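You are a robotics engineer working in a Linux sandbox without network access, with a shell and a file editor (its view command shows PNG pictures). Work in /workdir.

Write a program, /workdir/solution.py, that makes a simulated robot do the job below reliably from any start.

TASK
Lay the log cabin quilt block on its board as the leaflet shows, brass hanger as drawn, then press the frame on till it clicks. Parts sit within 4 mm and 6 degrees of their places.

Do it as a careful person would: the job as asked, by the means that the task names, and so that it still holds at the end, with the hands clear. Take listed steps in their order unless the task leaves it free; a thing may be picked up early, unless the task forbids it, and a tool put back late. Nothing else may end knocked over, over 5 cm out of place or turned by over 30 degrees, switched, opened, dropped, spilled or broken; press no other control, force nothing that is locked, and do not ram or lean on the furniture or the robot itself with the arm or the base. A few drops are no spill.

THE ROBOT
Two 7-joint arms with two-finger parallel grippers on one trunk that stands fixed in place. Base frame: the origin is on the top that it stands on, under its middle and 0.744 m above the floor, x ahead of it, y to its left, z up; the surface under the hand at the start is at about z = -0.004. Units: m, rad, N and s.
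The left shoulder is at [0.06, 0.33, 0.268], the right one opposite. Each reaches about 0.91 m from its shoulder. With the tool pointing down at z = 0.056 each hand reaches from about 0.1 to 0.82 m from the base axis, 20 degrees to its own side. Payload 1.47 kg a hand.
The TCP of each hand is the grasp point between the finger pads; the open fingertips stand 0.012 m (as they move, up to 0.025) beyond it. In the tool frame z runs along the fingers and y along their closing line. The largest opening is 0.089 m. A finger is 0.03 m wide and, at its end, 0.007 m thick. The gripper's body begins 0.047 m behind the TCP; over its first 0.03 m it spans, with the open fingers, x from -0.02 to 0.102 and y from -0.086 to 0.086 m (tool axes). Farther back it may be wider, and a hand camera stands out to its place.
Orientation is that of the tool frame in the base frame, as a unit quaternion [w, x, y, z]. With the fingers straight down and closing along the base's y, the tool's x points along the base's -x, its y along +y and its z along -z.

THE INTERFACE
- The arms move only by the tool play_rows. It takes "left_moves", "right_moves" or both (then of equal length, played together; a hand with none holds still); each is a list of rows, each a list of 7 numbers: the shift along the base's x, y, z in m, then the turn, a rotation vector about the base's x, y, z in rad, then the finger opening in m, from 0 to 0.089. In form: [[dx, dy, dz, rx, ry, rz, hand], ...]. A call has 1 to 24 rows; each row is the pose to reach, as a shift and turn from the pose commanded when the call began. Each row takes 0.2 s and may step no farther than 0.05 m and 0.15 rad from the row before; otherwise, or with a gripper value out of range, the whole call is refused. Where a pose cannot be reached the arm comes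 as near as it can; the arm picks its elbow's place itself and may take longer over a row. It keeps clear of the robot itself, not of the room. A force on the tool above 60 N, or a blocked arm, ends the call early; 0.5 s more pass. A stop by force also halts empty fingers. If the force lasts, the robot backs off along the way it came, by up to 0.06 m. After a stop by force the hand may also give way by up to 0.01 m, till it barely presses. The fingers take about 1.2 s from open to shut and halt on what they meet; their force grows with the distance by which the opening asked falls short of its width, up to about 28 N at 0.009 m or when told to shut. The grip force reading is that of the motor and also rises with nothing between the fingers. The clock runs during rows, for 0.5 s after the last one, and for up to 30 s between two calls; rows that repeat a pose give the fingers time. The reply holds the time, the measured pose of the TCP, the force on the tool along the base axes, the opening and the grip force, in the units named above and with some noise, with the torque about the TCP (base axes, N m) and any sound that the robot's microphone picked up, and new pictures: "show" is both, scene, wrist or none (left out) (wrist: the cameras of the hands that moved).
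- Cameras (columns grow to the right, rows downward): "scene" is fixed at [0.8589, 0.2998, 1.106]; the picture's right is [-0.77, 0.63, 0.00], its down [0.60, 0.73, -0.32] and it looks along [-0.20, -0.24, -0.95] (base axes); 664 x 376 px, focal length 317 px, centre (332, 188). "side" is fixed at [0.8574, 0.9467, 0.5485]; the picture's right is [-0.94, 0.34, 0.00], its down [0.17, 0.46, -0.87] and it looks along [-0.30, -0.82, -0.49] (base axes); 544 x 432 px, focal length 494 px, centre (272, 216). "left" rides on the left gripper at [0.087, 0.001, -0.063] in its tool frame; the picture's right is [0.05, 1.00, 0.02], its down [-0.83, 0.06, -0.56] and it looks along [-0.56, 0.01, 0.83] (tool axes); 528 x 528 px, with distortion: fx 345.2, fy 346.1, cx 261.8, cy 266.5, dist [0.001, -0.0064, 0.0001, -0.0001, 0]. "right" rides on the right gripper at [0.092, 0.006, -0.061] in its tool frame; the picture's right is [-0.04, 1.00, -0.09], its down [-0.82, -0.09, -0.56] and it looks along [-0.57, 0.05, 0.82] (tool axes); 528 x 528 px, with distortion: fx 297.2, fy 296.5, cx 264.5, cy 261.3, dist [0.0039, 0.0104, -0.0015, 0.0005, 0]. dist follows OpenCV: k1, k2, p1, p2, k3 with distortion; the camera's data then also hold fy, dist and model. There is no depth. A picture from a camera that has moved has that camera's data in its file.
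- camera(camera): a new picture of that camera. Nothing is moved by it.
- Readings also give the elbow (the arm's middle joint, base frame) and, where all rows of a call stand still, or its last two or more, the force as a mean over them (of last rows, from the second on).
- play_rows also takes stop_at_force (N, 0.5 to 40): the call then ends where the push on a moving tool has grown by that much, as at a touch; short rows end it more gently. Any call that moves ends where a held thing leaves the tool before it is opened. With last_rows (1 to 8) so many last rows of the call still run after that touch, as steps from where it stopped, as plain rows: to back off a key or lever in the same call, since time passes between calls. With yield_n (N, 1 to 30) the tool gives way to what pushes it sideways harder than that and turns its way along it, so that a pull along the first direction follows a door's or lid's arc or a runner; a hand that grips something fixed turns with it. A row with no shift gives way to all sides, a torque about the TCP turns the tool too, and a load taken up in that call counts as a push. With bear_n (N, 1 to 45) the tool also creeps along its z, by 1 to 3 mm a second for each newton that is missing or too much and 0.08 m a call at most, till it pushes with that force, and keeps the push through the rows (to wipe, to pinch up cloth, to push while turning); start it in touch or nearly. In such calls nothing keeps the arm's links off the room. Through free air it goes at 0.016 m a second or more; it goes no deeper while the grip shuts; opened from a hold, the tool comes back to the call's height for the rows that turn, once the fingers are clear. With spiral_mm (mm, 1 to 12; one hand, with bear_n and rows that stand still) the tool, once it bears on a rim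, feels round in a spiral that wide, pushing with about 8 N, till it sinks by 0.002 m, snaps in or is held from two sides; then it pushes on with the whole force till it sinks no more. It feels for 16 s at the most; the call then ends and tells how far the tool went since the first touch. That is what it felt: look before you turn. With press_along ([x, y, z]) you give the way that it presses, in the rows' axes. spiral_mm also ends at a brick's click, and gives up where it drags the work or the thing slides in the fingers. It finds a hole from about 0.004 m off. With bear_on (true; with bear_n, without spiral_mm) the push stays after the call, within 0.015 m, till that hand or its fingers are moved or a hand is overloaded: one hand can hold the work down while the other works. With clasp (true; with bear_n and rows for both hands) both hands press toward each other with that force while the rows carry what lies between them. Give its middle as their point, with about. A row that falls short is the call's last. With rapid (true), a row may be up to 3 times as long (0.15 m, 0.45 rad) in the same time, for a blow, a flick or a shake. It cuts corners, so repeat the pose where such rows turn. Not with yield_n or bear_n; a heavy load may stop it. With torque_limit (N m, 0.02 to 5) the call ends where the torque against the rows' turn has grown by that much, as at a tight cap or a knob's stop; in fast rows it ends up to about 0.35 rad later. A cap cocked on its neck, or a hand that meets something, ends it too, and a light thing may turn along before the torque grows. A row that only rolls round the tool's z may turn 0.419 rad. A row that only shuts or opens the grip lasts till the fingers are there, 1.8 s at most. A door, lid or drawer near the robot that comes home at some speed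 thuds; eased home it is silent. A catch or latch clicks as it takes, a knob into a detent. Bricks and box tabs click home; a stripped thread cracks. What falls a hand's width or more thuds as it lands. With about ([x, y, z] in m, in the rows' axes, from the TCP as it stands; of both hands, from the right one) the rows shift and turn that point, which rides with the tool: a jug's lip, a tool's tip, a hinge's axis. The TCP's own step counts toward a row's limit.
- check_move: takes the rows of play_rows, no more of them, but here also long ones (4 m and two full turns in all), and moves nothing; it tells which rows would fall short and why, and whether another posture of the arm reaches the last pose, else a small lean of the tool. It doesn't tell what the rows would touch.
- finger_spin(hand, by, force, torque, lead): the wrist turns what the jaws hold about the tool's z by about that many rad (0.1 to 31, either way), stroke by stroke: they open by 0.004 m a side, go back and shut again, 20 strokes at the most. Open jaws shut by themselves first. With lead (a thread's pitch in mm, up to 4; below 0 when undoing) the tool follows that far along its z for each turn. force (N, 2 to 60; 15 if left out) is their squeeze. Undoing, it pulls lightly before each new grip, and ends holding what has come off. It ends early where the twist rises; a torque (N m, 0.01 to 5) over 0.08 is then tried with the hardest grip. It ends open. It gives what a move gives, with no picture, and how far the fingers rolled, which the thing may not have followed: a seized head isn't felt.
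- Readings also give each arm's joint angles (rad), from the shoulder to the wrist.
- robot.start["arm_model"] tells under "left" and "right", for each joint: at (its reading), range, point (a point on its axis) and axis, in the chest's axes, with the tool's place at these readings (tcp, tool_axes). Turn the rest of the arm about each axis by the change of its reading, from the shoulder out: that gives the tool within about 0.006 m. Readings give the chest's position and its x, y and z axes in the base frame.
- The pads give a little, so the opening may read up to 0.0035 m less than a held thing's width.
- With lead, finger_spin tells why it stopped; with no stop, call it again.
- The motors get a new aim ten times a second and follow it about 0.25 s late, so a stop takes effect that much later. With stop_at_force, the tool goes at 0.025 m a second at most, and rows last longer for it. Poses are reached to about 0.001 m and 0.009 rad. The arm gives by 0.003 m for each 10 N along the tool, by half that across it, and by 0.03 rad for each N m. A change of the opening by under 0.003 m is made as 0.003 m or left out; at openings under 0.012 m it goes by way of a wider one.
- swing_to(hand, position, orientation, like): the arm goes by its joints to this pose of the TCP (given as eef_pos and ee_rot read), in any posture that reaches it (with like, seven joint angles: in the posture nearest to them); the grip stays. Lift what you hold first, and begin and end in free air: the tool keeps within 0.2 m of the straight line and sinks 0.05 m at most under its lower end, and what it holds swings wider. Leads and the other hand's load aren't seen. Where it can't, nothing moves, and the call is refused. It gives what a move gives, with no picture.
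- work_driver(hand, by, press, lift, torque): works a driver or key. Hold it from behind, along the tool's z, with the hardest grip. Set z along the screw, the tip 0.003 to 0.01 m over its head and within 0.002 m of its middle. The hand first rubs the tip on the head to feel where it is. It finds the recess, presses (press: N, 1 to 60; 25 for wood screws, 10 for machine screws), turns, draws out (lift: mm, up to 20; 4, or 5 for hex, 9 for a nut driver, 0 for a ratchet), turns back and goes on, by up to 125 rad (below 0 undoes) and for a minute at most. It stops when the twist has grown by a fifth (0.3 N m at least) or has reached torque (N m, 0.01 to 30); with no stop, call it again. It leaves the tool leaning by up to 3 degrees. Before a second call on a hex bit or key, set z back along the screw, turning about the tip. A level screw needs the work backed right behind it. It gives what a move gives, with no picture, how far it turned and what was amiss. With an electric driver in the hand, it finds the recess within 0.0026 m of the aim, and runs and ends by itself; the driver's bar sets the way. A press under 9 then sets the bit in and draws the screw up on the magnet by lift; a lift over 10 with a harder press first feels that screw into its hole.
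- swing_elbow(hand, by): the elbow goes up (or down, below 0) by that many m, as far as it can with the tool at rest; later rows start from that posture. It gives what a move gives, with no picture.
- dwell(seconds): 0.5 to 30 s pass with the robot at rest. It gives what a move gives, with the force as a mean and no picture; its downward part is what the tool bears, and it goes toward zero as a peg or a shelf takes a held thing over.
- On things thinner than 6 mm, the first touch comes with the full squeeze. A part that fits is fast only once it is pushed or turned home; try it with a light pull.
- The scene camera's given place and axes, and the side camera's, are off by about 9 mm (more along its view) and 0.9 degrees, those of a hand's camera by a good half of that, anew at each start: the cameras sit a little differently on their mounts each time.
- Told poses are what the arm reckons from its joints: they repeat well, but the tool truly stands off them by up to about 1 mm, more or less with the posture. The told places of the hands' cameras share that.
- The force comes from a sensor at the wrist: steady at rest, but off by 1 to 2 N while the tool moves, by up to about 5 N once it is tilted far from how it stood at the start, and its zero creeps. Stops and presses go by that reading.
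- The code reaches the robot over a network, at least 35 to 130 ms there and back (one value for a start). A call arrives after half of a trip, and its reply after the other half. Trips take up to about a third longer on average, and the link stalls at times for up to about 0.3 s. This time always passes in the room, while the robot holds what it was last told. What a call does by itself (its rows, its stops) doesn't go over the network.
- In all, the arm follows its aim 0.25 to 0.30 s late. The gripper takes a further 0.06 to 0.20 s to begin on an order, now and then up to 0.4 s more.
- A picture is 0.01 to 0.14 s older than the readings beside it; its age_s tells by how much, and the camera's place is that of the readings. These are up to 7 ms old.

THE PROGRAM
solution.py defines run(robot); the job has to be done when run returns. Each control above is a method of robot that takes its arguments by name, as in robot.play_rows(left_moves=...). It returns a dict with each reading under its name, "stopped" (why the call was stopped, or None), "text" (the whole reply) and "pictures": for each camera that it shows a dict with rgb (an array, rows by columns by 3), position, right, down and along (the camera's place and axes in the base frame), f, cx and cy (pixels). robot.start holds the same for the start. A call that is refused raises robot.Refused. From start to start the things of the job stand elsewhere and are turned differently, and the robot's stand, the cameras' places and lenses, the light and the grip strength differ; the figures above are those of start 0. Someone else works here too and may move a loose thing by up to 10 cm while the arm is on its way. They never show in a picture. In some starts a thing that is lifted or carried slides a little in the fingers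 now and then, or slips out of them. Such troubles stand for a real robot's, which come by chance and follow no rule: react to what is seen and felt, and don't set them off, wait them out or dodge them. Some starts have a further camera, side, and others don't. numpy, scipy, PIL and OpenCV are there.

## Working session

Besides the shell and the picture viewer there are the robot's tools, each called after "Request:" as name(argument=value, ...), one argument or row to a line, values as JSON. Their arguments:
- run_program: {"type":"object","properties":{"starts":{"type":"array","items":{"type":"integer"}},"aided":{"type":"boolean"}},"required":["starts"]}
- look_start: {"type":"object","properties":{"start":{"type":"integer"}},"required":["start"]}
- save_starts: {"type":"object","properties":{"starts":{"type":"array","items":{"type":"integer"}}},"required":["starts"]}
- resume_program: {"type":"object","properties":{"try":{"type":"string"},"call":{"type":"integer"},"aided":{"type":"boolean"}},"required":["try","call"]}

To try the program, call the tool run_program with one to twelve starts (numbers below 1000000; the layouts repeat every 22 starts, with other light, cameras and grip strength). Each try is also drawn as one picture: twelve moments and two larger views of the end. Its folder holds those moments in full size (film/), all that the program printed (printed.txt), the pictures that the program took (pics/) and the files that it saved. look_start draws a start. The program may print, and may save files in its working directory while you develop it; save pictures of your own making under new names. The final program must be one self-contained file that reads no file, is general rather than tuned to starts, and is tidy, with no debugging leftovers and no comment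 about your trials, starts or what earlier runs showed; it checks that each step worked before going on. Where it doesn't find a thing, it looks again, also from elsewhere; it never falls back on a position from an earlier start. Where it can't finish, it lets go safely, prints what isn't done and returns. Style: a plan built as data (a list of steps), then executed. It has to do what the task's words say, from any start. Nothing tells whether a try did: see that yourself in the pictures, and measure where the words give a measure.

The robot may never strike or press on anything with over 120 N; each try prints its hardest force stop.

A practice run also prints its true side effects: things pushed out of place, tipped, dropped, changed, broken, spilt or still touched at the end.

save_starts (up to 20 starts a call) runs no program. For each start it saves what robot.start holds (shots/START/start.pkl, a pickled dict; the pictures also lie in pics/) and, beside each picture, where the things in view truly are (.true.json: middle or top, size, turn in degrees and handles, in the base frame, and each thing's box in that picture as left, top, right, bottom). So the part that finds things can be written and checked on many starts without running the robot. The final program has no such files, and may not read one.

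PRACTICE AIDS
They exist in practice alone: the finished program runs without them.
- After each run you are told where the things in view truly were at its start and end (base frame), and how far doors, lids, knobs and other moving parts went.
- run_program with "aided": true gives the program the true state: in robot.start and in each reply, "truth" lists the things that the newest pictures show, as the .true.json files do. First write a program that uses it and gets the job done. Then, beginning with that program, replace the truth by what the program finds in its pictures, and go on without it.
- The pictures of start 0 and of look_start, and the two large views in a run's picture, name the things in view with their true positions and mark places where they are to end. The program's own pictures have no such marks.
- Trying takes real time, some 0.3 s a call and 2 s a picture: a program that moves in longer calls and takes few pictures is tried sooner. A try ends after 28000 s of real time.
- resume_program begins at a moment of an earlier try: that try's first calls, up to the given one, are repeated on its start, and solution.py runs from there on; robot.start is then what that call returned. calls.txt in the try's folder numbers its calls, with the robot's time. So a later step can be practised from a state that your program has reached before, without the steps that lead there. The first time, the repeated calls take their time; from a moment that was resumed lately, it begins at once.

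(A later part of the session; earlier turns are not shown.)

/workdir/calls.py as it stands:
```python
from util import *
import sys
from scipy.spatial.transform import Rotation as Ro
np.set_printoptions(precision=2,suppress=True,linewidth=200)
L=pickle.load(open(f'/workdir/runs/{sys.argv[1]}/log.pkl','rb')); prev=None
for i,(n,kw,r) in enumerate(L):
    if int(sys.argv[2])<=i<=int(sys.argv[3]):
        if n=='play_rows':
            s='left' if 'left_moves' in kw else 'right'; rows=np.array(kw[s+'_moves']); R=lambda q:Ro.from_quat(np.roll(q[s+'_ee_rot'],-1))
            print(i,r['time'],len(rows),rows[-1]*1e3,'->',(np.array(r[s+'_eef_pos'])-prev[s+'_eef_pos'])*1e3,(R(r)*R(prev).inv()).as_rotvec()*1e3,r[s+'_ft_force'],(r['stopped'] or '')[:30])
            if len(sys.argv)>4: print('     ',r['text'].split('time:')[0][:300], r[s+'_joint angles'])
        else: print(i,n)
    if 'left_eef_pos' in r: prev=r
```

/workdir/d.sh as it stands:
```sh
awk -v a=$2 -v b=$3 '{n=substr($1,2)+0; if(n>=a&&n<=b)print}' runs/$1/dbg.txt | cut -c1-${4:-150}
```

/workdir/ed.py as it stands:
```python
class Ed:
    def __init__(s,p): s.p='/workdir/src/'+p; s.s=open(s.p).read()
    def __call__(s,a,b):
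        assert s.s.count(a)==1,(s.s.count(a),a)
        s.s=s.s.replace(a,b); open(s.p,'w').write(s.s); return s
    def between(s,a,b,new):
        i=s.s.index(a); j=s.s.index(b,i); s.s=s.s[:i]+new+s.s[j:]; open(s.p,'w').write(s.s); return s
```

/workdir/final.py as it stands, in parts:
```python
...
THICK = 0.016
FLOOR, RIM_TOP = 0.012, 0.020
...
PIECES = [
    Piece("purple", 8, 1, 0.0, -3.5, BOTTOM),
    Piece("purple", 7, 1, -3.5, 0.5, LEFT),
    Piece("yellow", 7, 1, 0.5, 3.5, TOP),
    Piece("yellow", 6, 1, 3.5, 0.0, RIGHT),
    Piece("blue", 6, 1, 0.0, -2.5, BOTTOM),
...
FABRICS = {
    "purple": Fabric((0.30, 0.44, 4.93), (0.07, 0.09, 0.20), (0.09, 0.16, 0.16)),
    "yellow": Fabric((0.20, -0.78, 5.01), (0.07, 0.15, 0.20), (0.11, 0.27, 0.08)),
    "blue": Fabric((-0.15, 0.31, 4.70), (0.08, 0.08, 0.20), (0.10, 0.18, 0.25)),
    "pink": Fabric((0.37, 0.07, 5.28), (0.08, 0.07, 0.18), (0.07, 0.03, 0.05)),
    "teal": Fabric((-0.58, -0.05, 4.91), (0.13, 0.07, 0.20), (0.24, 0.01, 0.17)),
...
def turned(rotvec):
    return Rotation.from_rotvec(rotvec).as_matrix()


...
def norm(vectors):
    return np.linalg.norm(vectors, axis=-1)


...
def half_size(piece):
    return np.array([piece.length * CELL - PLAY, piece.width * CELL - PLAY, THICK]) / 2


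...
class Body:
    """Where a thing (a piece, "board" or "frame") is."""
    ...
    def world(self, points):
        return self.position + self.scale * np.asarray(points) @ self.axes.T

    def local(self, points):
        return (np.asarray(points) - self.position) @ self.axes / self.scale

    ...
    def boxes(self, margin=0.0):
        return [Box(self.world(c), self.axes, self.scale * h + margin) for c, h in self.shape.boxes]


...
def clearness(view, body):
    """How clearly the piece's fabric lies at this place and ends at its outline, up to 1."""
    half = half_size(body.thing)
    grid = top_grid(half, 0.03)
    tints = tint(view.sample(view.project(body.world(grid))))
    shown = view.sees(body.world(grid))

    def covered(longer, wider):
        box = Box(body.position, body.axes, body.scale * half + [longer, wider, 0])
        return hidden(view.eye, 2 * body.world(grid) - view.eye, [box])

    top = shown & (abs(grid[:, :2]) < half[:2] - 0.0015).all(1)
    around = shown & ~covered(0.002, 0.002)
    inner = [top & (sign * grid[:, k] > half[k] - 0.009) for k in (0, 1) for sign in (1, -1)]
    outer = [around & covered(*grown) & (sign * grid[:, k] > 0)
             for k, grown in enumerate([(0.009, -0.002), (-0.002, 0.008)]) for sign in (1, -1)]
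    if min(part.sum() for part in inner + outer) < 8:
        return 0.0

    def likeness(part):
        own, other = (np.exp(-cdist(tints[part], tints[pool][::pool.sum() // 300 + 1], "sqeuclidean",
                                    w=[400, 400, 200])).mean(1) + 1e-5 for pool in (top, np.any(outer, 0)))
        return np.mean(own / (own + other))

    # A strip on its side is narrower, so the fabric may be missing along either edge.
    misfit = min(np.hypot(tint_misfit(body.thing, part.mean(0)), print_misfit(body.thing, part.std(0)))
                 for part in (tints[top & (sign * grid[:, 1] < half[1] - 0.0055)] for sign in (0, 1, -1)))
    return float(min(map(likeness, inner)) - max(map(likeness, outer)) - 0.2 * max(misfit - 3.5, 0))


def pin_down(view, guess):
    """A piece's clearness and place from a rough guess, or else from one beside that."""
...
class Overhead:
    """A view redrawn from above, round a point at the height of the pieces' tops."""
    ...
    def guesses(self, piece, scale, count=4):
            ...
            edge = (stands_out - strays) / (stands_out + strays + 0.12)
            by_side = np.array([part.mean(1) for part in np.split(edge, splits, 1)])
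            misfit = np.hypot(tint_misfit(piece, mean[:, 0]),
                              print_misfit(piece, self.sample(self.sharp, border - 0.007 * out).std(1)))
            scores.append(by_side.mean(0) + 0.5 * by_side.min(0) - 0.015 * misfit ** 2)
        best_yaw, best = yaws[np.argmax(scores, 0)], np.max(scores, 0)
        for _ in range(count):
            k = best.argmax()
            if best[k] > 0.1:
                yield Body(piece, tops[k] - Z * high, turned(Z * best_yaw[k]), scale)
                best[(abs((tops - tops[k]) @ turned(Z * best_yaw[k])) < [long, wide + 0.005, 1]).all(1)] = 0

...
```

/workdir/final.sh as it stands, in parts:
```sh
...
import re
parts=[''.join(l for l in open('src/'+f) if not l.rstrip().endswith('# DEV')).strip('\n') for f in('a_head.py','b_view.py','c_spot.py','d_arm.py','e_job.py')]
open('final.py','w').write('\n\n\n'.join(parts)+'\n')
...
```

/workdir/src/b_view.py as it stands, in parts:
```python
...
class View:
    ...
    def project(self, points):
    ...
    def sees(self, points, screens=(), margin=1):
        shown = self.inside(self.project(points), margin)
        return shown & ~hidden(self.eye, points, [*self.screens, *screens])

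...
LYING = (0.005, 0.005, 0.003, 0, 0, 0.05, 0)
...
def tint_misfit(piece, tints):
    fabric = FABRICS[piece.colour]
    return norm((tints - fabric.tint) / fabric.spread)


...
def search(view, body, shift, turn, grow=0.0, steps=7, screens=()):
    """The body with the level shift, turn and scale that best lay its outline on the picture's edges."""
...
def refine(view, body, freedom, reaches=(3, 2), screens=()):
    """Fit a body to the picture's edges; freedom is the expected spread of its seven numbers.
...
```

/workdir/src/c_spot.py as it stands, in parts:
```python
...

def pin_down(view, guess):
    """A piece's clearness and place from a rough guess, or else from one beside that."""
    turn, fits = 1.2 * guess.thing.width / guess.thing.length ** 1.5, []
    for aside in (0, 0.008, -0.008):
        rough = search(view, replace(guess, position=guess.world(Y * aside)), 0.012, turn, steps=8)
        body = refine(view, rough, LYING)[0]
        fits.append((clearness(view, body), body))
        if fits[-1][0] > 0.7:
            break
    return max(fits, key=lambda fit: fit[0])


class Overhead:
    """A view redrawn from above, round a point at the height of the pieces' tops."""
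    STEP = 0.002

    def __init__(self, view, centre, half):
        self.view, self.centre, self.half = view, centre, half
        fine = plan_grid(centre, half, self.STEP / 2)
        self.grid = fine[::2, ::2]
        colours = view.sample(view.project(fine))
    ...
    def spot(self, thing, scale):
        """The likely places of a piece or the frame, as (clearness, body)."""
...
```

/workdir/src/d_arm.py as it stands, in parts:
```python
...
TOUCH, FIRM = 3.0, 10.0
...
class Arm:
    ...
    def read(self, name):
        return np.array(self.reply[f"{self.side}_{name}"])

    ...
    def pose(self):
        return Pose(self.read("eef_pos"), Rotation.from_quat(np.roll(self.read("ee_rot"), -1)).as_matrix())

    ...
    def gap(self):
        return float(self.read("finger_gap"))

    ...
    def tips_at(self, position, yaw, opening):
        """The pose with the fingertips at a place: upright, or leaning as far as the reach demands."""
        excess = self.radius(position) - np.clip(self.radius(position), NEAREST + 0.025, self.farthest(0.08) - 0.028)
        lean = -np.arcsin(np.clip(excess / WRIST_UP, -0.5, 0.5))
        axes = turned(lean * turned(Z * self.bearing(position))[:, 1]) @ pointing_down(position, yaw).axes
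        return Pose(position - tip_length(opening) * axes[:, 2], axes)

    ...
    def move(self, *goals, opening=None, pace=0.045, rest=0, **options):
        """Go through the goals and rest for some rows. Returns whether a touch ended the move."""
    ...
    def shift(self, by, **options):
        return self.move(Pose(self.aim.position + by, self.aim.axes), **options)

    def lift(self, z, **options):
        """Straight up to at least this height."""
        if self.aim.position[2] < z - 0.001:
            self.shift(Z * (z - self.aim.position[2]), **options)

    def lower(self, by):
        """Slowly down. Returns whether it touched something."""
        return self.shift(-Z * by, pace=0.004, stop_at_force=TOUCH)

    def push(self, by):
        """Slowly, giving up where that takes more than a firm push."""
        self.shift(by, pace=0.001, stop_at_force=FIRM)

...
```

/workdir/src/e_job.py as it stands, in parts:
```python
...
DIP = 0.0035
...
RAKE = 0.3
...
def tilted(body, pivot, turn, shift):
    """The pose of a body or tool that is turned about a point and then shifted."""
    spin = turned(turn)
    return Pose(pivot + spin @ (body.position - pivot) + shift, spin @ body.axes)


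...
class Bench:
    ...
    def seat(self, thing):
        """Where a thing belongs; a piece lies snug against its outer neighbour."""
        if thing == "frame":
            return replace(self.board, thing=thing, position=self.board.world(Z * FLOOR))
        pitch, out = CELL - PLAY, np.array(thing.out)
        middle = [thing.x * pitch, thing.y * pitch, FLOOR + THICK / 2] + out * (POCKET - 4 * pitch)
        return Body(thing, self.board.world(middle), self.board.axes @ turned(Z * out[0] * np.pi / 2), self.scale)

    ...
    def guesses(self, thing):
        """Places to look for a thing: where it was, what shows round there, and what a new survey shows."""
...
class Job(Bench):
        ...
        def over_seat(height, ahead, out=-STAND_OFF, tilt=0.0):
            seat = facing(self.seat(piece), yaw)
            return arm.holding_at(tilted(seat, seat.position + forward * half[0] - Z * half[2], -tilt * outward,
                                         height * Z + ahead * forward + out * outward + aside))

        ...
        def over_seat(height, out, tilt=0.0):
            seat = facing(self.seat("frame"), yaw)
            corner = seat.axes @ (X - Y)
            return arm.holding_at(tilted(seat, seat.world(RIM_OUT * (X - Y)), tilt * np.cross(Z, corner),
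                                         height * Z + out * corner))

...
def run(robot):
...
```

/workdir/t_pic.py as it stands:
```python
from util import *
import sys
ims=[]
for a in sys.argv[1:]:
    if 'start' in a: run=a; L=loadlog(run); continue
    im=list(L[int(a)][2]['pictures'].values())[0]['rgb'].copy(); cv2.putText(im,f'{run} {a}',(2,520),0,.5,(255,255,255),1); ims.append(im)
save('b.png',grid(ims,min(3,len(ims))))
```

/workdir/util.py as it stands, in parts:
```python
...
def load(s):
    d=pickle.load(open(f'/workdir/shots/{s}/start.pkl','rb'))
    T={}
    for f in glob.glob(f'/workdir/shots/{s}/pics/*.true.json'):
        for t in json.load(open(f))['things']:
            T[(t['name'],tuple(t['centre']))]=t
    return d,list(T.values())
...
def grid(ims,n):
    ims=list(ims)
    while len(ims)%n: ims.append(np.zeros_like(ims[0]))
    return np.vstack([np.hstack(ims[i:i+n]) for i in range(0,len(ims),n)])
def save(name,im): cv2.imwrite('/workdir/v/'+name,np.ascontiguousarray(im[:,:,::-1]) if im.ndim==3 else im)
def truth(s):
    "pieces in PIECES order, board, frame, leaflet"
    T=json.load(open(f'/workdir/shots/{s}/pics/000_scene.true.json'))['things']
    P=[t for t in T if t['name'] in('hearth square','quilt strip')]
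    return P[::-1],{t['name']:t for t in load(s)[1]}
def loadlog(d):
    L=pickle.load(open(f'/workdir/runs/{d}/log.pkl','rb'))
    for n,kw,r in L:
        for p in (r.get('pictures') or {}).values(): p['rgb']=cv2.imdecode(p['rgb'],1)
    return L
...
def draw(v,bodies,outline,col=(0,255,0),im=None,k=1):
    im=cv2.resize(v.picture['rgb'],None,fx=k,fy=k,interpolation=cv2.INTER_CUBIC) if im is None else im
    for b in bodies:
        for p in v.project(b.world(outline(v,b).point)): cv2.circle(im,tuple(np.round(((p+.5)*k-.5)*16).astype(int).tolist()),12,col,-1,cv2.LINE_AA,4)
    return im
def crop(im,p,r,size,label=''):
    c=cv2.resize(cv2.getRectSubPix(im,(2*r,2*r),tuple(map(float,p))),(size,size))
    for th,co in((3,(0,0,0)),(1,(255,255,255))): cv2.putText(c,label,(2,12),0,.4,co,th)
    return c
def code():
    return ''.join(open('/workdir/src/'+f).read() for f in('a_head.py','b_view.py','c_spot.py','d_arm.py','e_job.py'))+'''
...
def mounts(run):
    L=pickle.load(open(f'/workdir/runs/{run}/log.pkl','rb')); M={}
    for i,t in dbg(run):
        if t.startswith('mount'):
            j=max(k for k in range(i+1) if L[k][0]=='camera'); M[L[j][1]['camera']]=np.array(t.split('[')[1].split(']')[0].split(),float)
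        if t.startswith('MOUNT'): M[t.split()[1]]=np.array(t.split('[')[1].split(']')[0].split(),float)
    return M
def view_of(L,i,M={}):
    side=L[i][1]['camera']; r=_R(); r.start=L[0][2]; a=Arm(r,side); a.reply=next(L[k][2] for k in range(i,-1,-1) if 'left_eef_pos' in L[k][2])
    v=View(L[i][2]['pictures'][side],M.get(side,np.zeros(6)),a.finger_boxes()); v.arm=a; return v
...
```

```bash
cd /workdir && python calls.py 031_start40 114 122 | cut -c1-150;  python calls.py 031_start25 144 147 | cut -c1-150; cat > tt.py <<'E'
"tt.py RUN i j x y r : truth near (x,y) at camera calls"
from util import *
import sys
L=pickle.load(open(f'runs/{sys.argv[1]}/log.pkl','rb')); x,y,r=map(float,sys.argv[4:7])
for i in range(int(sys.argv[2]),int(sys.argv[3])+1):
    if L[i][0]=='camera': print(i,*[f"{t['name'].split()[-1][:2]}{t['size'][0]/.02:.0f}({t['centre'][0]*1e3:.0f},{t['centre'][1]*1e3:.0f},{t['centre'][2]*1e3:.0f},{t['yaw']:.0f}"+(f",T{t['tilt']}" if t.get('tilt') else '')+')' for t in L[i][2]['truth'] if 'yaw' in t and np.hypot(t['centre'][0]-x,t['centre'][1]-y)<r])
E
python tt.py 031_start40 105 200 .53 .5 .14; python t_pic.py 031_start40 105 133 $(sh d.sh 031_start40 330 354 | grep hover | cut -c2-4) 031_start25 327 338 $(sh d.sh 031_start25 380 420 | grep close | head -1 | cut -c2-4)
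```

```text
114 202.1 4 [  0.     0.   -15.5    0.     0.     0.    26.63] -> [ 0.1  0.1 -1.1] [ 1.4   1.43 -0.  ] [-0.1, -0.1, 1.0] stopped in row 2 (left hand):
115 203.5 4 [ 0.    0.   -3.    0.    0.    0.   26.63] -> [ 0.3  0.  -0.1] [ 1.4   1.43 -0.  ] [-2.1, -0.9, 6.8] 
116 204.5 2 [ 0.    0.   10.    0.    0.    0.   26.63] -> [-0.2 -0.2  6.8] [-2.8  -2.85  0.  ] [0.1, -0.2, 0.4] 
117 205.2 1 [ 0.    0.    5.64  0.    0.    0.   26.63] -> [-0.3 -0.1  6.1] [0. 0. 0.] [0.1, -0.1, 0.1] 
118 206.8 5 [  6.58   0.11  -5.32  -5.09 299.96  -0.    28.63] -> [ 7.   0.4 -5.3] [ -1.18 302.39  -0.23] [-0.4, -0.1, 0.7] 
119 208.6 6 [  0.     0.   -22.5    0.     0.    -0.    28.63] -> [  0.4   0.2 -14.1] [0. 0. 0.] [-0.6, -0.1, 1.0] stopped in row 6 (left hand): 
120 209.8 3 [ 0.    0.   -2.   -0.    0.   -0.   28.63] -> [ 0.3  0.  -0.1] [-1.41  1.39  0.21] [-1.7, -0.6, 4.8] 
121 213.0 13 [12.    0.2   0.   -0.   -0.    0.   28.63] -> [11.1 -0.7 -1.6] [ 1.41 -1.39 -0.21] [-0.3, 0.3, 0.5] 
122 213.8 1 [-0.    0.   20.    0.   -0.    0.   28.63] -> [-0.1  0.1 20.4] [0. 0. 0.] [-0.2, 0.1, 0.5] 
144 253.8 6 [  0.     0.   -22.5    0.    -0.     0.    28.15] -> [  0.2   0.3 -22.5] [0. 0. 0.] [0.1, 0.1, 0.0] 
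145 255.0 3 [ 0.    0.   -2.    0.   -0.   -0.   28.15] -> [ 0.3 -0.5 -1.3] [0. 0. 0.] [0.1, 0.1, 1.7] 
146 258.2 13 [11.83  2.01  0.   -0.    0.    0.   28.15] -> [11.2  2.5 -0.6] [0. 0. 0.] [-0.7, 0.3, 1.1] 
147 259.0 1 [ 0.    0.   20.    0.    0.    0.   28.15] -> [ 0.5 -0.5 19.5] [0. 0. 0.] [0.2, 0.1, -0.2] 
105 st2(542,613,5,99) st3(571,446,5,90) st6(584,563,5,-84) st7(530,496,5,-89) fr11(405,532,8,-89) tr13(452,532,-2,91)
112 st2(542,613,5,99) st3(571,446,5,90) st6(584,563,5,-84) st7(530,496,5,-89) fr11(405,532,8,-89) tr13(452,532,-2,91)
126 st2(542,613,5,99) st3(571,446,5,90) st6(584,563,5,-84) st7(530,496,5,-89) fr11(405,532,8,-89) tr13(452,532,-2,91)
133 st2(542,613,5,99) st3(571,446,5,90) st6(584,563,5,-84) st7(530,496,5,-89) fr11(405,532,8,-89) tr13(452,532,-2,91)
146 st2(542,613,5,99) st3(571,446,5,90) st6(584,563,5,-84) st7(533,496,5,-86) fr11(414,528,8,-86) tr13(452,532,-2,91)
153 st2(542,613,5,99) st3(571,446,5,90) st6(584,563,5,-84) st7(533,496,5,-86) fr11(414,528,8,-86) tr13(452,532,-2,91)
167 st2(543,613,5,99) st3(572,446,5,90) st6(584,563,5,-84) st7(534,496,5,-86) fr11(415,528,8,-86) tr13(453,533,-2,91)
174 st2(543,613,5,99) st3(572,446,5,90) st6(584,563,5,-84) st7(534,496,5,-86) fr11(415,528,8,-86) tr13(453,533,-2,91)
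188 st2(543,613,5,99) st3(572,446,5,90) st6(584,563,5,-84) st7(538,497,5,-86) fr11(419,527,8,-86) tr13(453,533,-2,91)
195 st2(543,613,5,99) st3(572,446,5,90) st6(585,563,5,-84) st7(538,497,5,-85) fr11(419,527,8,-86) tr13(453,533,-2,91)
```

View /workdir/v/b.png

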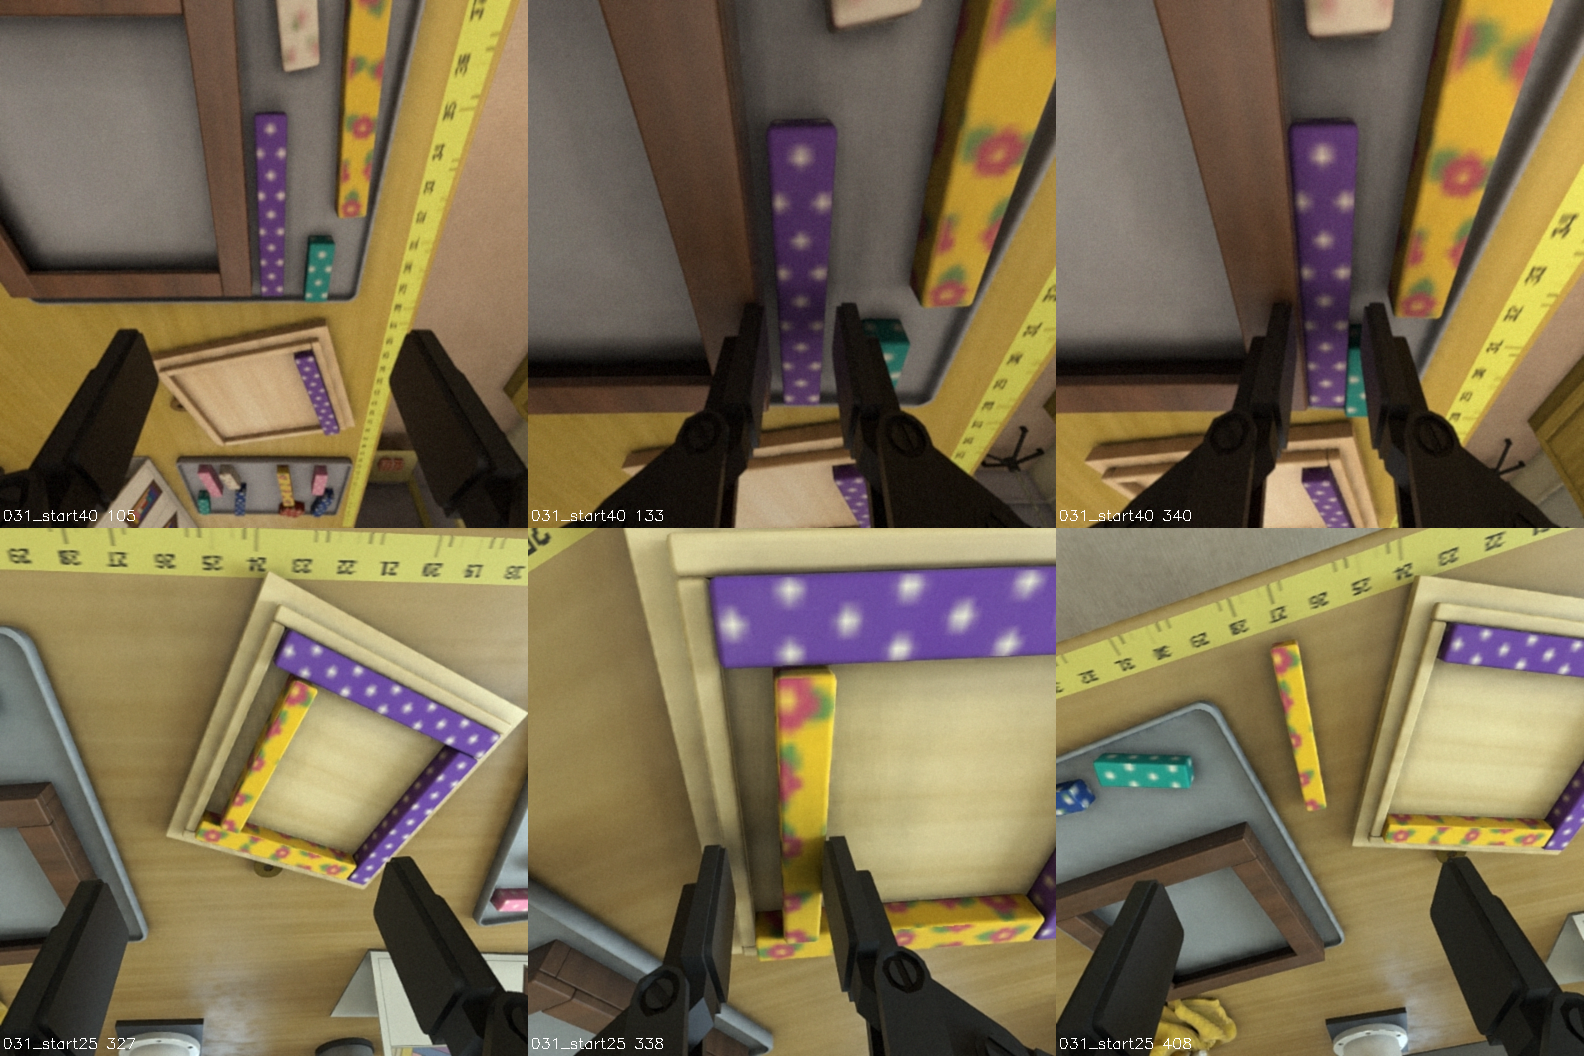

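```bash
cd /workdir && cat > t_clr.py <<'E'
from util import *
exec(code())
for s in range(22):
    P,T=truth(s); sc=P[0]['size'][0]/.1596; B=[Body(p,np.array(t['centre']),turned(Z*np.radians(t['yaw'])),sc) for p,t in zip(PIECES,P)]
    f=T['block frame']; F=Body('frame',np.array(f['centre'])-Z*.011,turned(Z*np.radians(f['yaw'])),sc); o=[]
    for k,b in enumerate(B):
        g=[]
        for sg in(1,-1):
            d=np.arange(0,.04,.0005); pts=b.position+np.linspace(-.015,.015,7)[:,None,None]*b.axes[:,0]+sg*(half_size(b.thing)[1]*sc+d)[None,:,None]*b.axes[:,1]; best=(40,'')
            for n in B[k+1:]+[F]:
                for bx in n.boxes():
                    m=(abs((pts-bx.centre)@bx.axes)[...,:2]<bx.half[:2]).all(-1).any(0)
                    if m.any(): best=min(best,(d[m.argmax()]*1e3,'F' if n is F else ''))
            g.append(best)
        g.sort()
        if g[0][0]<(19 if g[0][1] else 14): o.append(f"{b.thing.colour}{b.thing.length}:{g[0][0]:.0f}{g[0][1]}/{g[1][0]:.0f}{g[1][1]}")
    if o: print(s,round(sc,2),*o)
E
python t_clr.py; sh d.sh 031_start47 100 490 120 | cut -d' ' -f1,3- | grep -E "pushed|down|stuck|Couldn|felt|LAY" | cut -c1-90; python calls.py 031_start47 262 267 | cut -c1-170
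```

```text
1 1.07 yellow7:18F/22
3 1.03 purple7:16F/34
4 0.97 purple7:17F/40
5 0.97 cream2:16F/40
7 1.05 yellow7:12/18F
8 0.96 purple7:14/40
13 0.96 yellow7:16F/40
14 1.01 pink5:13/40
18 1.06 purple7:8F/39
[111    pushed [-1.5 -1.9  0.4] 0.22
[113    down 6.12 [0.2 0.7 0.4] [-0.05 -0.06  0.03] 0.22
[115    down 6.83 [-0.4  0.2  0. ] [-0.03 -0.05  0.01] 0.85
[117    down 8.34 [-0.3  0.1  0. ] [-0.01 -0.05  0.01] 1.42
[119    down 7.65 [-0.1  0.8  0.1] [ 0.   -0.07  0.02] 1.35
[124 Couldn't lay the purple 8 x 1 piece yet: it didn't go in
[125 LAY purple 8 x 1 piece
[146    pushed [-0.9 -2.1  0.9] 1.26
[148    down 0.76 [0.  0.3 0.3] [-0.04 -0.05  0.04] 0.15
[155    felt -0.47
[161 LAY purple 7 x 1 piece
[182 Couldn't lay the purple 7 x 1 piece yet: the fingers had no room beside it
[183 LAY purple 7 x 1 piece
[205    pushed [-3.5  1.2  1.3] 0.21
[207    down 0.12 [-0.1  0.2  0.3] [-0.04 -0.04  0.01] -0.28
[214    felt -0.57
[220 LAY yellow 7 x 1 piece
[267 Couldn't lay the yellow 7 x 1 piece yet: the left arm didn't arrive (stopped in row 5
[268 LAY yellow 7 x 1 piece
[285 Couldn't lay the yellow 7 x 1 piece yet: the left arm didn't arrive (stopped in row 6
[286 LAY yellow 7 x 1 piece
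[347 Couldn't lay the yellow 7 x 1 piece yet: the fingers had no room beside it
[348 LAY yellow 7 x 1 piece
[397    pushed [1.  2.9 1. ] -0.03
[399    down 0.04 [-0.3  0.4  0.8] [-0.05 -0.04  0.  ] 0.03
[406    felt -0.62
[412 LAY yellow 6 x 1 piece
[432 Couldn't lay the yellow 6 x 1 piece yet: it isn't under the fingers
[433 LAY yellow 6 x 1 piece
[483 Couldn't lay the yellow 6 x 1 piece yet: the left arm didn't arrive (stopped in row 1
[484 LAY yellow 6 x 1 piece
262 445.3 2 [ 0.13  0.35  0.    0.    0.   -0.05 26.19] -> [0. 0. 0.] [0. 0. 0.] [-0.2, 0.2, 0.1] 
263 446.7 4 [  0.     0.   -15.5    0.     0.     0.    26.19] -> [  0.1   0.1 -15.8] [0. 0. 0.] [-0.2, 0.2, 0.1] 
264 448.1 3 [ 0.    0.    0.    0.    0.    0.   13.19] -> [0.  0.1 0.1] [0. 0. 0.] [-0.7, 0.2, 1.3] 
265 camera
266 449.5 3 [ 0.    0.   45.    0.    0.    0.   13.19] -> [ 0.2 -0.1 44.8] [0. 0. 0.] [-0.3, 0.2, -0.3] 
267 450.9 11 [ 111.78  143.7     3.62   28.34  -38.31 1271.06   13.19] -> [57.7 62.   1.6] [  6.22 -16.84 601.5 ] [-0.2, 0.4, -0.3] stopped in row 5 (left hand): 
```

```bash
cd /workdir && python tr.py 031_start25 120 345; python calls.py 031_start25 307 321 | cut -c1-170; python tt.py 031_start25 303 330 .59 .18 .1; sh d.sh 031_start25 110 256 | grep -E "laid|board" | cut -c1-80
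```

```text
126 [593.2 183.3] [-0.4  0. ] pu8(-1,-1)
165 [592.4 183.1] [0.4 0.2] pu8(-0,0)
167 [592.6 183.5] [ 0.2 -0.1] pu8(-1,0)
185 [594.2 182.1] [-0.4  0.3] pu8(-0,-1) pu7(-0,-1)
233 [593.8 182.5] [ 0.  -0.1] pu8(-0,-0) pu7(0,-0)
235 [593.8 182.5] [-0.  -0.1] pu8(-0,-0) pu7(0,-0)
253 [592.8 181.9] [ 0.  -0.4] pu8(0,-1) pu7(-0,0) ye7(-0,0)
304 [593.1 181.9] [-0.2 -0.4] pu8(-0,-1) pu7(-0,0) ye7(-0,0)
306 [593.  181.9] [-0.2 -0.5] pu8(-0,-1) pu7(-0,0) ye7(-0,0)
307 517.8 1 [-0.06  0.05 -8.    0.   -0.   -0.02 13.15] -> [-0.7 -0.9 -8.9] [0. 0. 0.] [0.4, 0.2, -0.2] 
308 518.8 2 [ 0.    0.   -7.5  -0.   -0.   -0.   13.15] -> [ 0.2  0.4 -7.4] [0. 0. 0.] [0.3, 0.2, -0.3] 
309 520.6 6 [-5.27  1.59  0.    0.    0.    0.   13.15] -> [-4.   1.   1.4] [ 1.38 -4.25  0.09] [2.7, 0.1, 0.5] 
310 521.6 2 [ 2.   -0.6  -0.    0.    0.   -0.   13.15] -> [ 0.5 -0.1 -0.8] [-1.68  2.27 -0.08] [1.5, 0.2, 0.4] 
311 524.0 14 [  1.93  -0.58 -19.36  16.44  54.52   0.    13.15] -> [ 2.3  0.3 -9.4] [18.6  55.87 -1.69] [0.6, 0.1, -0.2] stopped in row 9 (left hand): 
312 525.6 5 [ -2.69   0.81   9.51 -16.44 -54.52  -0.    13.15] -> [-2.3 -0.4  9.8] [-16.03 -52.22   1.69] [0.6, -0.1, -0.6] 
313 527.5 14 [  1.93  -0.58 -19.36  16.44  54.52   0.    13.15] -> [ 2.3 -0.3 -5.7] [16.86 58.17  0.25] [1.3, 0.0, 0.0] stopped in row 7 (left hand): 
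314 528.8 3 [ -0.21   0.06   5.45 -16.44 -54.52   0.    13.15] -> [-1.4  0.3  5.7] [-16.85 -58.16  -2.23] [0.3, 0.3, -0.2] 
315 531.7 14 [  1.93  -0.58 -19.36  16.44  54.52  -0.    13.15] -> [  2.2  -0.7 -12.5] [18.29 53.89  0.34] [0.2, -0.1, -0.1] stopped in row 12 (left hand):
316 533.8 7 [ -3.27   0.99  12.19 -16.44 -54.52   0.    13.15] -> [-3.2  0.6 12.5] [-16.01 -52.21  -0.33] [0.7, -0.1, 0.0] 
317 535.6 14 [  1.93  -0.58 -19.36  16.44  54.52  -0.    13.15] -> [ 1.6 -0.5 -5. ] [12.84 44.61  0.3 ] [0.8, 0.6, -0.2] stopped in row 6 (left hand): 
318 536.6 2 [ 0.    0.    1.    0.    0.   -0.   13.15] -> [ 0.2 -0.1  1.4] [0. 0. 0.] [0.4, -0.1, 0.0] 
319 538.5 6 [ 1.59  5.27  0.    0.    0.   -0.   13.15] -> [1.6 5.2 0.1] [2.84 5.64 3.96] [0.3, -1.3, 0.0] 
320 539.9 3 [ 0.   0.   0.   0.   0.  -0.  25.4] -> [ 0.   0.1 -0.1] [0. 0. 0.] [0.5, 0.0, -0.3] 
321 541.1 3 [-0.22  0.07 25.   -0.    0.    0.   25.4 ] -> [ 0.   0.8 25.7] [ 0.01  0.   -1.98] [0.2, 0.2, 0.0] 
304 st6(595,183,50,163,T3) st7(526,213,13,-107) st7(562,115,13,163) st8(662,161,13,73) bo10(581,185,3,73)
306 st6(615,247,45,163,T4) st7(526,213,13,-107) st7(562,115,13,163) st8(662,161,13,73) bo10(581,185,3,73)
327 st6(609,240,15,163,T90) st7(526,213,13,-107) st7(562,116,13,163) st8(662,161,13,73) bo10(581,186,3,73)
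[126 226s]    board [0.64, 0.55] [ 0.5265 -1.5227] -0.0006
[126 226s]    laid 0.5 [-0.4116 -0.1437] 0.0006
[165 293s]    board [0.8] [-0.4395  0.6849] -0.0014
[167 294s]    board [1.0] [ 0.4329 -0.1005] 0.0025
[185 318s]    board [0.89, 0.87] [-0.8408 -1.8745] 0.0068
[185 318s]    laid 0.67 [-0.7294  0.4182] -0.002
[233 398s]    board [0.61] [0.3202 0.4861] -0.0003
[235 400s]    board [0.86] [ 0.0054 -0.0176] -0.0003
[253 424s]    board [0.75, 0.75] [-0.9085  0.7735] 0.0035
[253 424s]    laid 0.72 [ 0.1845 -0.0875] -0.0005
```

```bash
cd /workdir && python calls.py 031_start47 109 119 | cut -c1-170; python tt.py 031_start47 105 145 .59 .18 .1; for r in runs/03[01]_*; do echo -n "${r#runs/0} "; grep -E "   down [0-9-]|pushed" $r/dbg.txt | awk '{if($3=="pushed")printf " "; else printf "%.0f,",$4}'; echo; done
```

```text
109 206.2 1 [-0.2  -0.04 -8.    0.03  0.09  2.25 13.19] -> [ 0.2 -0.3 -7.4] [0. 0. 0.] [-0.2, 0.1, -0.3] 
110 207.2 2 [ 0.    0.   -7.5   0.   -0.    0.   13.19] -> [-0.2  0.  -7.4] [0. 0. 0.] [-0.3, 0.1, -0.2] 
111 209.1 6 [ 1.67  5.24  0.    0.   -0.    0.   13.19] -> [ 1.7  4.5 -0.2] [-0.01 -0.07 -2.79] [-1.5, -1.9, 0.4] 
112 210.1 2 [-0.66 -2.08  0.   -0.    0.   -0.   13.19] -> [-0.1 -0.9 -0.2] [ 2.8  -0.37  2.78] [-0.3, 0.2, -0.4] 
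113 211.5 9 [ -0.44  -1.39 -11.22  40.58 -12.93   0.    13.19] -> [-0.9 -1.  -1.8] [ 26.63 -12.79  -2.71] [0.2, 0.7, 0.4] stopped in row 4 (left hand): 
114 212.6 2 [  0.55   1.71   2.38 -27.73   8.83   0.    13.19] -> [0.2 0.9 2.4] [-17.07   9.83  -0.07] [-0.3, 0.1, -0.5] 
115 213.9 9 [ -0.44  -1.39 -11.22  40.58 -12.93  -0.    13.19] -> [ 0.5 -1.1 -1.7] [ 33.4  -15.26   0.07] [-0.4, 0.2, 0.0] stopped in row 4 (left hand): 
116 214.9 2 [ -0.2   -0.62   2.73 -31.78  10.13   0.    13.19] -> [-0.9 -0.2  3.2] [-25.03  13.94   2.75] [-0.4, -0.3, 0.0] 
117 216.5 9 [ -0.44  -1.39 -11.22  40.58 -12.93   0.    13.19] -> [ 0.3 -2.  -1.7] [ 39.45 -13.29  -0.03] [-0.3, 0.1, 0.0] stopped in row 5 (left hand): 
118 217.6 2 [  0.74   2.33   2.5  -29.08   9.26   0.    13.19] -> [0.2 2.  2. ] [-27.09   9.93   0.02] [-0.5, 0.2, -0.3] 
119 219.1 9 [ -0.44  -1.39 -11.22  40.58 -12.93   0.    13.19] -> [-0.4 -0.8 -2.7] [ 42.26 -13.71   2.75] [-0.1, 0.8, 0.1] stopped in row 5 (left hand): 
106 st8(617,176,49,72,T3) bo10(580,188,3,72)
108 st8(657,160,36,72,T3) bo10(580,188,3,72)
127 bo10(580,189,3,73)
134 bo10(580,189,3,73)
138 bo10(580,189,3,73)
141 st8(616,174,49,73,T3) bo10(580,189,3,73)
143 st8(657,162,36,72,T3) bo10(580,189,3,73)
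30_start22  0, 13,13,1, 0, 0, 8, 10, 6, 7, 9, 7, 8, 7, 14,13,8, 8, 11,
30_start23  1, 14,14,1, -0, 1, 8, 8, 8, 9, 8, 7, 8, 8, 9,
30_start24  7,2, 1, 1, -0, 9, 8, 11,12,7, 8, 8, 9, 9, 8, 8,
30_start25  1,
30_start26  5,5,3, 0, -0, -0, 7, 8, 8, 8, 11,12,8, 6, 8, 8, 11,8,
30_start27  0, 1, 0, -0, 8, 8, 7, 7, 8, 8, 8,
30_start28  0, 1, -0, 1, 7, 9, 8, 7, 12,13,8, 8, 8, 8, 9,
30_start29  6,-0, 1, 0, -1, 12,8, 11,14,7, 8, 7, 7, 8,8,8, 8, 9, 8,
31_start25  1, 1, 1, 7,11,4,12,
31_start27  0, 0, 1, -0, 7, 7, 7, 6, 11,12,7, 14,14,7, 7, 8, 11,7,
31_start31  1, 14,-0, 12,-0, 0, 8, 7, 7, 9, 8, 12,13,7, 7, 7, 8,
31_start32  7,2, 0, 0, 0, 8, 9, 8, 7, 9, 12,12,8, 8, 8, 9,
31_start33  6,1, 0, -1, 1, 9, 8, 7, 8, 8, 8, 8, 9, 9,
31_start40  1,
31_start41  5,1, 1, 11,11,0, -1, 8, 11,13,10,11, 8, 7, 7, 7, 12,12,8, 8, 7, 8,
31_start47  6,7,8,8, 1, 0, 0,
```

```bash
cd /workdir && python - <<'E'
from ed import Ed
e=Ed('e_job.py')
e.between('        # With the hand leaning, the edge','    def recover','''        # With the hand leaning, a fingertip edges a higher neighbour back and dips into the gap.
        opening, above = grip.width + 0.007, grip.point + 0.009 * away + Z * 0.02
        upright = arm.tips_at(above, yaw, opening)
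        arm.lift(upright.position[2])
        arm.move(tilted(upright, above - away * opening / 2, RAKE * np.cross(Z, away), 0), opening=opening, rest=2)
        for down, sideways in (0.0185, -0.009), (0.0045, 0.014):
            arm.lower(down)
            arm.push(sideways * away)
        arm.shift(Z * 0.02)

''')
e('''# An end that rubs on its way down jams, so it first backs off from its wall by one of these gaps.
END_GAPS = np.array([0.0009, 0.0001, 0.0019, 0.0005])''','''# An end that rubs on its way down jams, so it backs off from its wall by one of these shares of its slack.
END_GAPS = np.array([1.0, 1.7, 0.2, 1.35, 0.6])''')
e.between('        for ahead in touching - END_GAPS:','        arm.push(Z * 0.001)','''        height = wall
        for ahead in touching - END_GAPS * min(slack, 0.0014):
            start, tilt = (height + 0.0015, 0.0) if height < dipped else (dipped, slope)
            arm.move(over_seat(start, ahead, tilt=tilt), pace=0.002, stop_at_force=FIRM)
            arm.move(over_seat(start, ahead), over_seat(-0.003, ahead), pace=0.0015, stop_at_force=TOUCH)
            height = arm.load.position[2] - self.seat(piece).position[2]
            print("   down", round(height * 1e3, 2), arm.read("ft_force"), arm.read("torque"), round((arm.aim.position - arm.pose.position) @ forward * 1e3, 2))  # DEV
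            if height < deep:
                break
        if height > (RIM_TOP - FLOOR if by_rim else THICK) * self.scale - 0.002:
            return False
''')
e('''        deep = DIP if piece in PIECES[:4] else''','''        by_rim = piece in PIECES[:4]
        deep = DIP if by_rim else''')
E
cat > t_y.py <<'E'
from util import *
import sys
src=code().replace("    return float(min(map(likeness, inner))","    LAST[:]=[np.array(list(map(likeness, inner))).round(2),np.array(list(map(likeness, outer))).round(2),round(float(misfit),1)]\n    return float(min(map(likeness, inner))").replace("            if best[k] > 0.1:","            BEST.append(round(float(best[k]),2))\n            if best[k] > 0.1:")
LAST=[]; BEST=[]; exec(src); C=[]
for run,i0 in(('031_start47',484),('031_start25',370)):
    L=loadlog(run); M=mounts(run); sc=1.029; p=PIECES[3]; n=0
    for i in range(i0,len(L)):
        if L[i][0]!='camera' or n>5: continue
        T=[t for t in L[i][2]['truth'] if t['name']=='quilt strip' and norm(np.subtract(t['centre'],[.638,.335,0]))<.02]
        if not T: continue
        T=T[0]; v=view_of(L,i,M); c=np.array(T['centre']); tb=Body(p,c,turned(Z*np.radians(T['yaw'])),sc)
        if not v.sees(c,margin=40): continue
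        n+=1; BEST.clear(); O=Overhead(v,c+Z*.01,.13); G=list(O.guesses(p,sc)); s,b=pin_down(v,tb); clearness(v,b); k=len(O.grid)//2
        print(run[4:],i,BEST,[int(norm(g.position-c)*1e3) for g in G],'true:',round(s,2),*LAST,'likely',((tint_misfit(p,O.broad)<4.5)&(O.printed>.25*np.array(FABRICS['yellow'].print)).all(-1)).sum(),O.broad[k,k].round(2),O.broad[k+15,k].round(2))
E
python t_y.py
```

```text
start47 516 [0.91, 0.79, 0.73, 0.71] [32, 154, 60, 50] true: 0.87 [0.98 0.94 0.96 0.97] [0.08 0.03 0.   0.01] 2.1 likely 1892 [ 0.4  -0.35  4.76] [ 0.28 -0.19  4.38]
start47 518 [0.84, 0.73, 0.72, 0.69] [48, 137, 60, 179] true: 0.79 [0.97 0.9  0.95 0.97] [0.11 0.02 0.   0.01] 2.0 likely 1383 [ 0.38 -0.38  4.8 ] [ 0.31 -0.21  4.43]
start47 522 [0.93, 0.83, 0.73, 0.72] [28, 157, 50, 99] true: 0.64 [0.95 0.92 0.96 0.96] [0.28 0.   0.   0.02] 1.9 likely 1051 [ 0.39 -0.37  4.91] [ 0.3  -0.19  4.66]
start47 525 [0.92, 0.83, 0.7, 0.68] [30, 145, 58, 30] true: 0.71 [0.97 0.9  0.94 0.98] [0.18 0.01 0.   0.  ] 2.0 likely 956 [ 0.36 -0.4   4.8 ] [ 0.26 -0.16  4.49]
start47 544 [0.89, 0.77, 0.73, 0.71] [32, 154, 60, 50] true: 0.89 [0.98 0.95 0.96 0.97] [0.06 0.02 0.   0.01] 2.1 likely 1929 [ 0.4  -0.36  4.79] [ 0.3  -0.21  4.41]
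start47 546 [0.88, 0.76, 0.71, 0.71] [22, 46, 134, 27] true: 0.89 [0.96 0.95 0.96 0.97] [0.06 0.02 0.   0.  ] 2.1 likely 1699 [ 0.39 -0.37  4.79] [ 0.3  -0.21  4.36]
start25 376 [0.94, 0.91, 0.85, 0.76] [30, 161, 174, 106] true: 0.78 [0.84 0.82 0.89 0.89] [0.01 0.04 0.03 0.04] 1.5 likely 2075 [ 0.22 -0.78  5.03] [ 0.14 -0.38  4.6 ]
start25 382 [0.94, 0.85, 0.84, 0.74] [34, 146, 156, 58] true: 0.73 [0.84 0.84 0.94 0.9 ] [0.   0.08 0.   0.11] 1.7 likely 1923 [ 0.22 -0.77  5.04] [ 0.15 -0.4   4.61]
start25 389 [0.99, 0.87, 0.77, 0.74] [30, 157, 46, 100] true: 0.76 [0.86 0.85 0.78 0.99] [0.   0.02 0.   0.  ] 0.9 likely 1848 [ 0.23 -0.74  5.  ] [ 0.13 -0.35  4.74]
start25 392 [0.95, 0.94, 0.77, 0.74] [24, 148, 56, 174] true: -0.12 [0.22 0.94 0.9  0.74] [0.16 0.34 0.09 0.11] 1.4 likely 1617 [ 0.21 -0.77  4.91] [ 0.11 -0.3   4.49]
start25 408 [0.93, 0.89, 0.75, 0.74] [30, 148, 148, 56] true: 0.7 [0.77 0.85 0.98 0.83] [0.07 0.06 0.05 0.07] 2.0 likely 2184 [ 0.22 -0.77  4.96] [ 0.14 -0.39  4.55]
start25 414 [0.95, 0.84, 0.79, 0.75] [34, 146, 156, 58] true: 0.67 [0.79 0.79 0.91 0.88] [0.   0.08 0.   0.12] 2.0 likely 1950 [ 0.22 -0.76  4.95] [ 0.15 -0.4   4.53]
```

```bash
cd /workdir && python - <<'E'
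s=open('t_y.py').read()
s=s.replace("G=list(O.guesses(p,sc));","G=list(O.guesses(p,sc,40));")
s=s[:s.index("        print(run[4:]")]+'''        import time; t=time.time(); cl=[clearness(v,g) for g in G]; t=time.time()-t
        ok=[k for k,g in enumerate(G) if (abs(tb.local(g.position)[:2])<[.02,.008]).all()]
        print(run[4:],i,len(G),[(k,BEST[k],round(cl[k],2),(tb.local(G[k].position)[:2]*1e3).round()) for k in ok],np.sort(cl)[-3:].round(2),round(t,2))
        if n in(1,3): C.append(crop(draw(v,G[:4],outline,k=2),v.project(c)*2,260,400,str(i)))
save('a.png',grid(C,4))
'''
open('t_y2.py','w').write(s)
E
python t_y2.py
```

```text
start47 516 14 [] [0.   0.   0.08] 0.21
start47 518 12 [] [-0.03 -0.02  0.02] 0.18
start47 522 13 [] [-0.15 -0.04  0.28] 0.19
start47 525 8 [] [-0.13 -0.01  0.07] 0.12
start47 544 15 [] [0.   0.   0.17] 0.22
start47 546 15 [] [0.   0.01 0.11] 0.24
start25 376 14 [] [0.   0.03 0.03] 0.24
start25 382 13 [] [-0.01  0.3   0.32] 0.23
start25 389 15 [] [-0.05 -0.04  0.31] 0.27
start25 392 13 [] [0.09 0.17 0.17] 0.22
start25 408 17 [] [0.   0.26 0.27] 0.29
start25 414 13 [] [-0.02  0.18  0.32] 0.22
```

View /workdir/v/a.png

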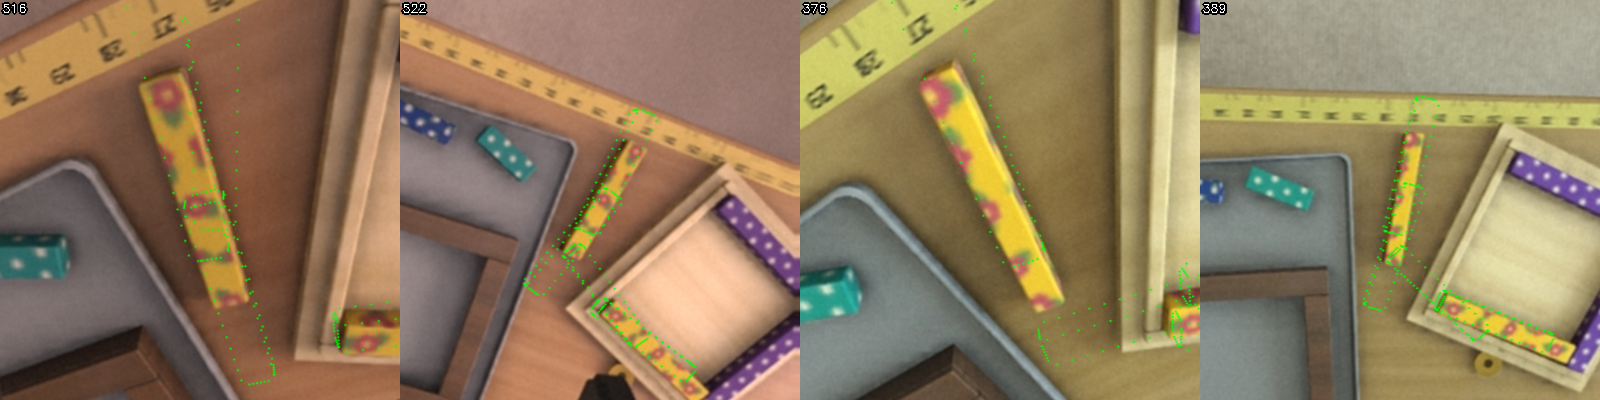

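```bash
cd /workdir && grep -n "by_rim\|RAKE" src/e_job.py | head; python - <<'E'
from ed import Ed
e=Ed('c_spot.py')
e.between('def pin_down(view, guess):','class Overhead','''def pin_down(view, guess):
    """A piece's clearness and place from a rough guess, or else from one beside it or farther along."""
    piece, fits = guess.thing, []
    offsets = [0.008 * Y] + [0.024 * k * X for k in range(1, piece.length // 3 + 1)]
    for offset in [np.zeros(3)] + [sign * offset for offset in offsets for sign in (1, -1)]:
        turn = 1.2 * piece.width / piece.length ** 1.5 + 2 * abs(offset[0])
        rough = search(view, replace(guess, position=guess.world(offset)), 0.012, turn, steps=8)
        body = refine(view, rough, LYING)[0]
        fits.append((clearness(view, body), body))
        if fits[-1][0] > 0.7:
            break
    return max(fits, key=lambda fit: fit[0])


''')
s=open('t_y.py').read()
s=s[:s.index("        print(run[4:]")]+'''        import time; t=time.time(); F=O.spot(p,sc); print(run[4:],i,[(round(s,2),int(norm((b.position-c)[:2])*1e3)) for s,b in F],round(time.time()-t,1))
'''
open('t_y3.py','w').write(s)
E
python t_y3.py; python - <<'E'
import pickle,collections
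print(collections.Counter(d['c'] for d in pickle.load(open('/workdir/data.pkl','rb'))))
E
```

```text
18:RAKE = 0.3
452:        arm.move(tilted(upright, above - away * opening / 2, RAKE * np.cross(Z, away), 0), opening=opening, rest=2)
538:        by_rim = piece in PIECES[:4]
539:        deep = DIP if by_rim else tip_length(arm.gap) + half[2] - arm.held.position[2] + 0.0015
549:        if height > (RIM_TOP - FLOOR if by_rim else THICK) * self.scale - 0.002:
start47 516 [(0.86, 0), (0.17, 161), (0.87, 0), (0.2, 5)] 2.0
start47 518 [(0.79, 0), (0.28, 159), (0.79, 0), (0.34, 161)] 1.9
start47 522 [(0.64, 0), (0.2, 183), (0.72, 0), (-0.09, 98)] 2.1
start47 525 [(0.71, 1), (0.21, 152), (0.71, 1), (0.07, 38)] 1.8
start47 544 [(0.79, 0), (0.26, 160), (0.89, 0), (0.01, 46)] 1.9
start47 546 [(0.89, 0), (0.86, 0), (0.05, 137), (0.39, 0)] 2.2
start25 376 [(0.68, 0), (0.38, 160), (0.4, 157), (0.08, 112)] 2.2
start25 382 [(0.69, 1), (0.33, 160), (0.41, 180), (0.7, 1)] 2.3
start25 389 [(0.82, 2), (0.32, 178), (0.66, 4), (0.02, 99)] 2.0
start25 392 [(0.03, 10), (0.29, 171), (0.0, 65), (0.11, 148)] 2.1
start25 408 [(0.7, 1), (0.41, 161), (0.02, 169), (0.58, 1)] 2.4
start25 414 [(0.66, 1), (0.38, 160), (0.41, 180), (0.64, 2)] 2.1
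Counter({'scene': 42, 'left': 42, 'right': 42, 'piece': 24, 'survey': 12})
```

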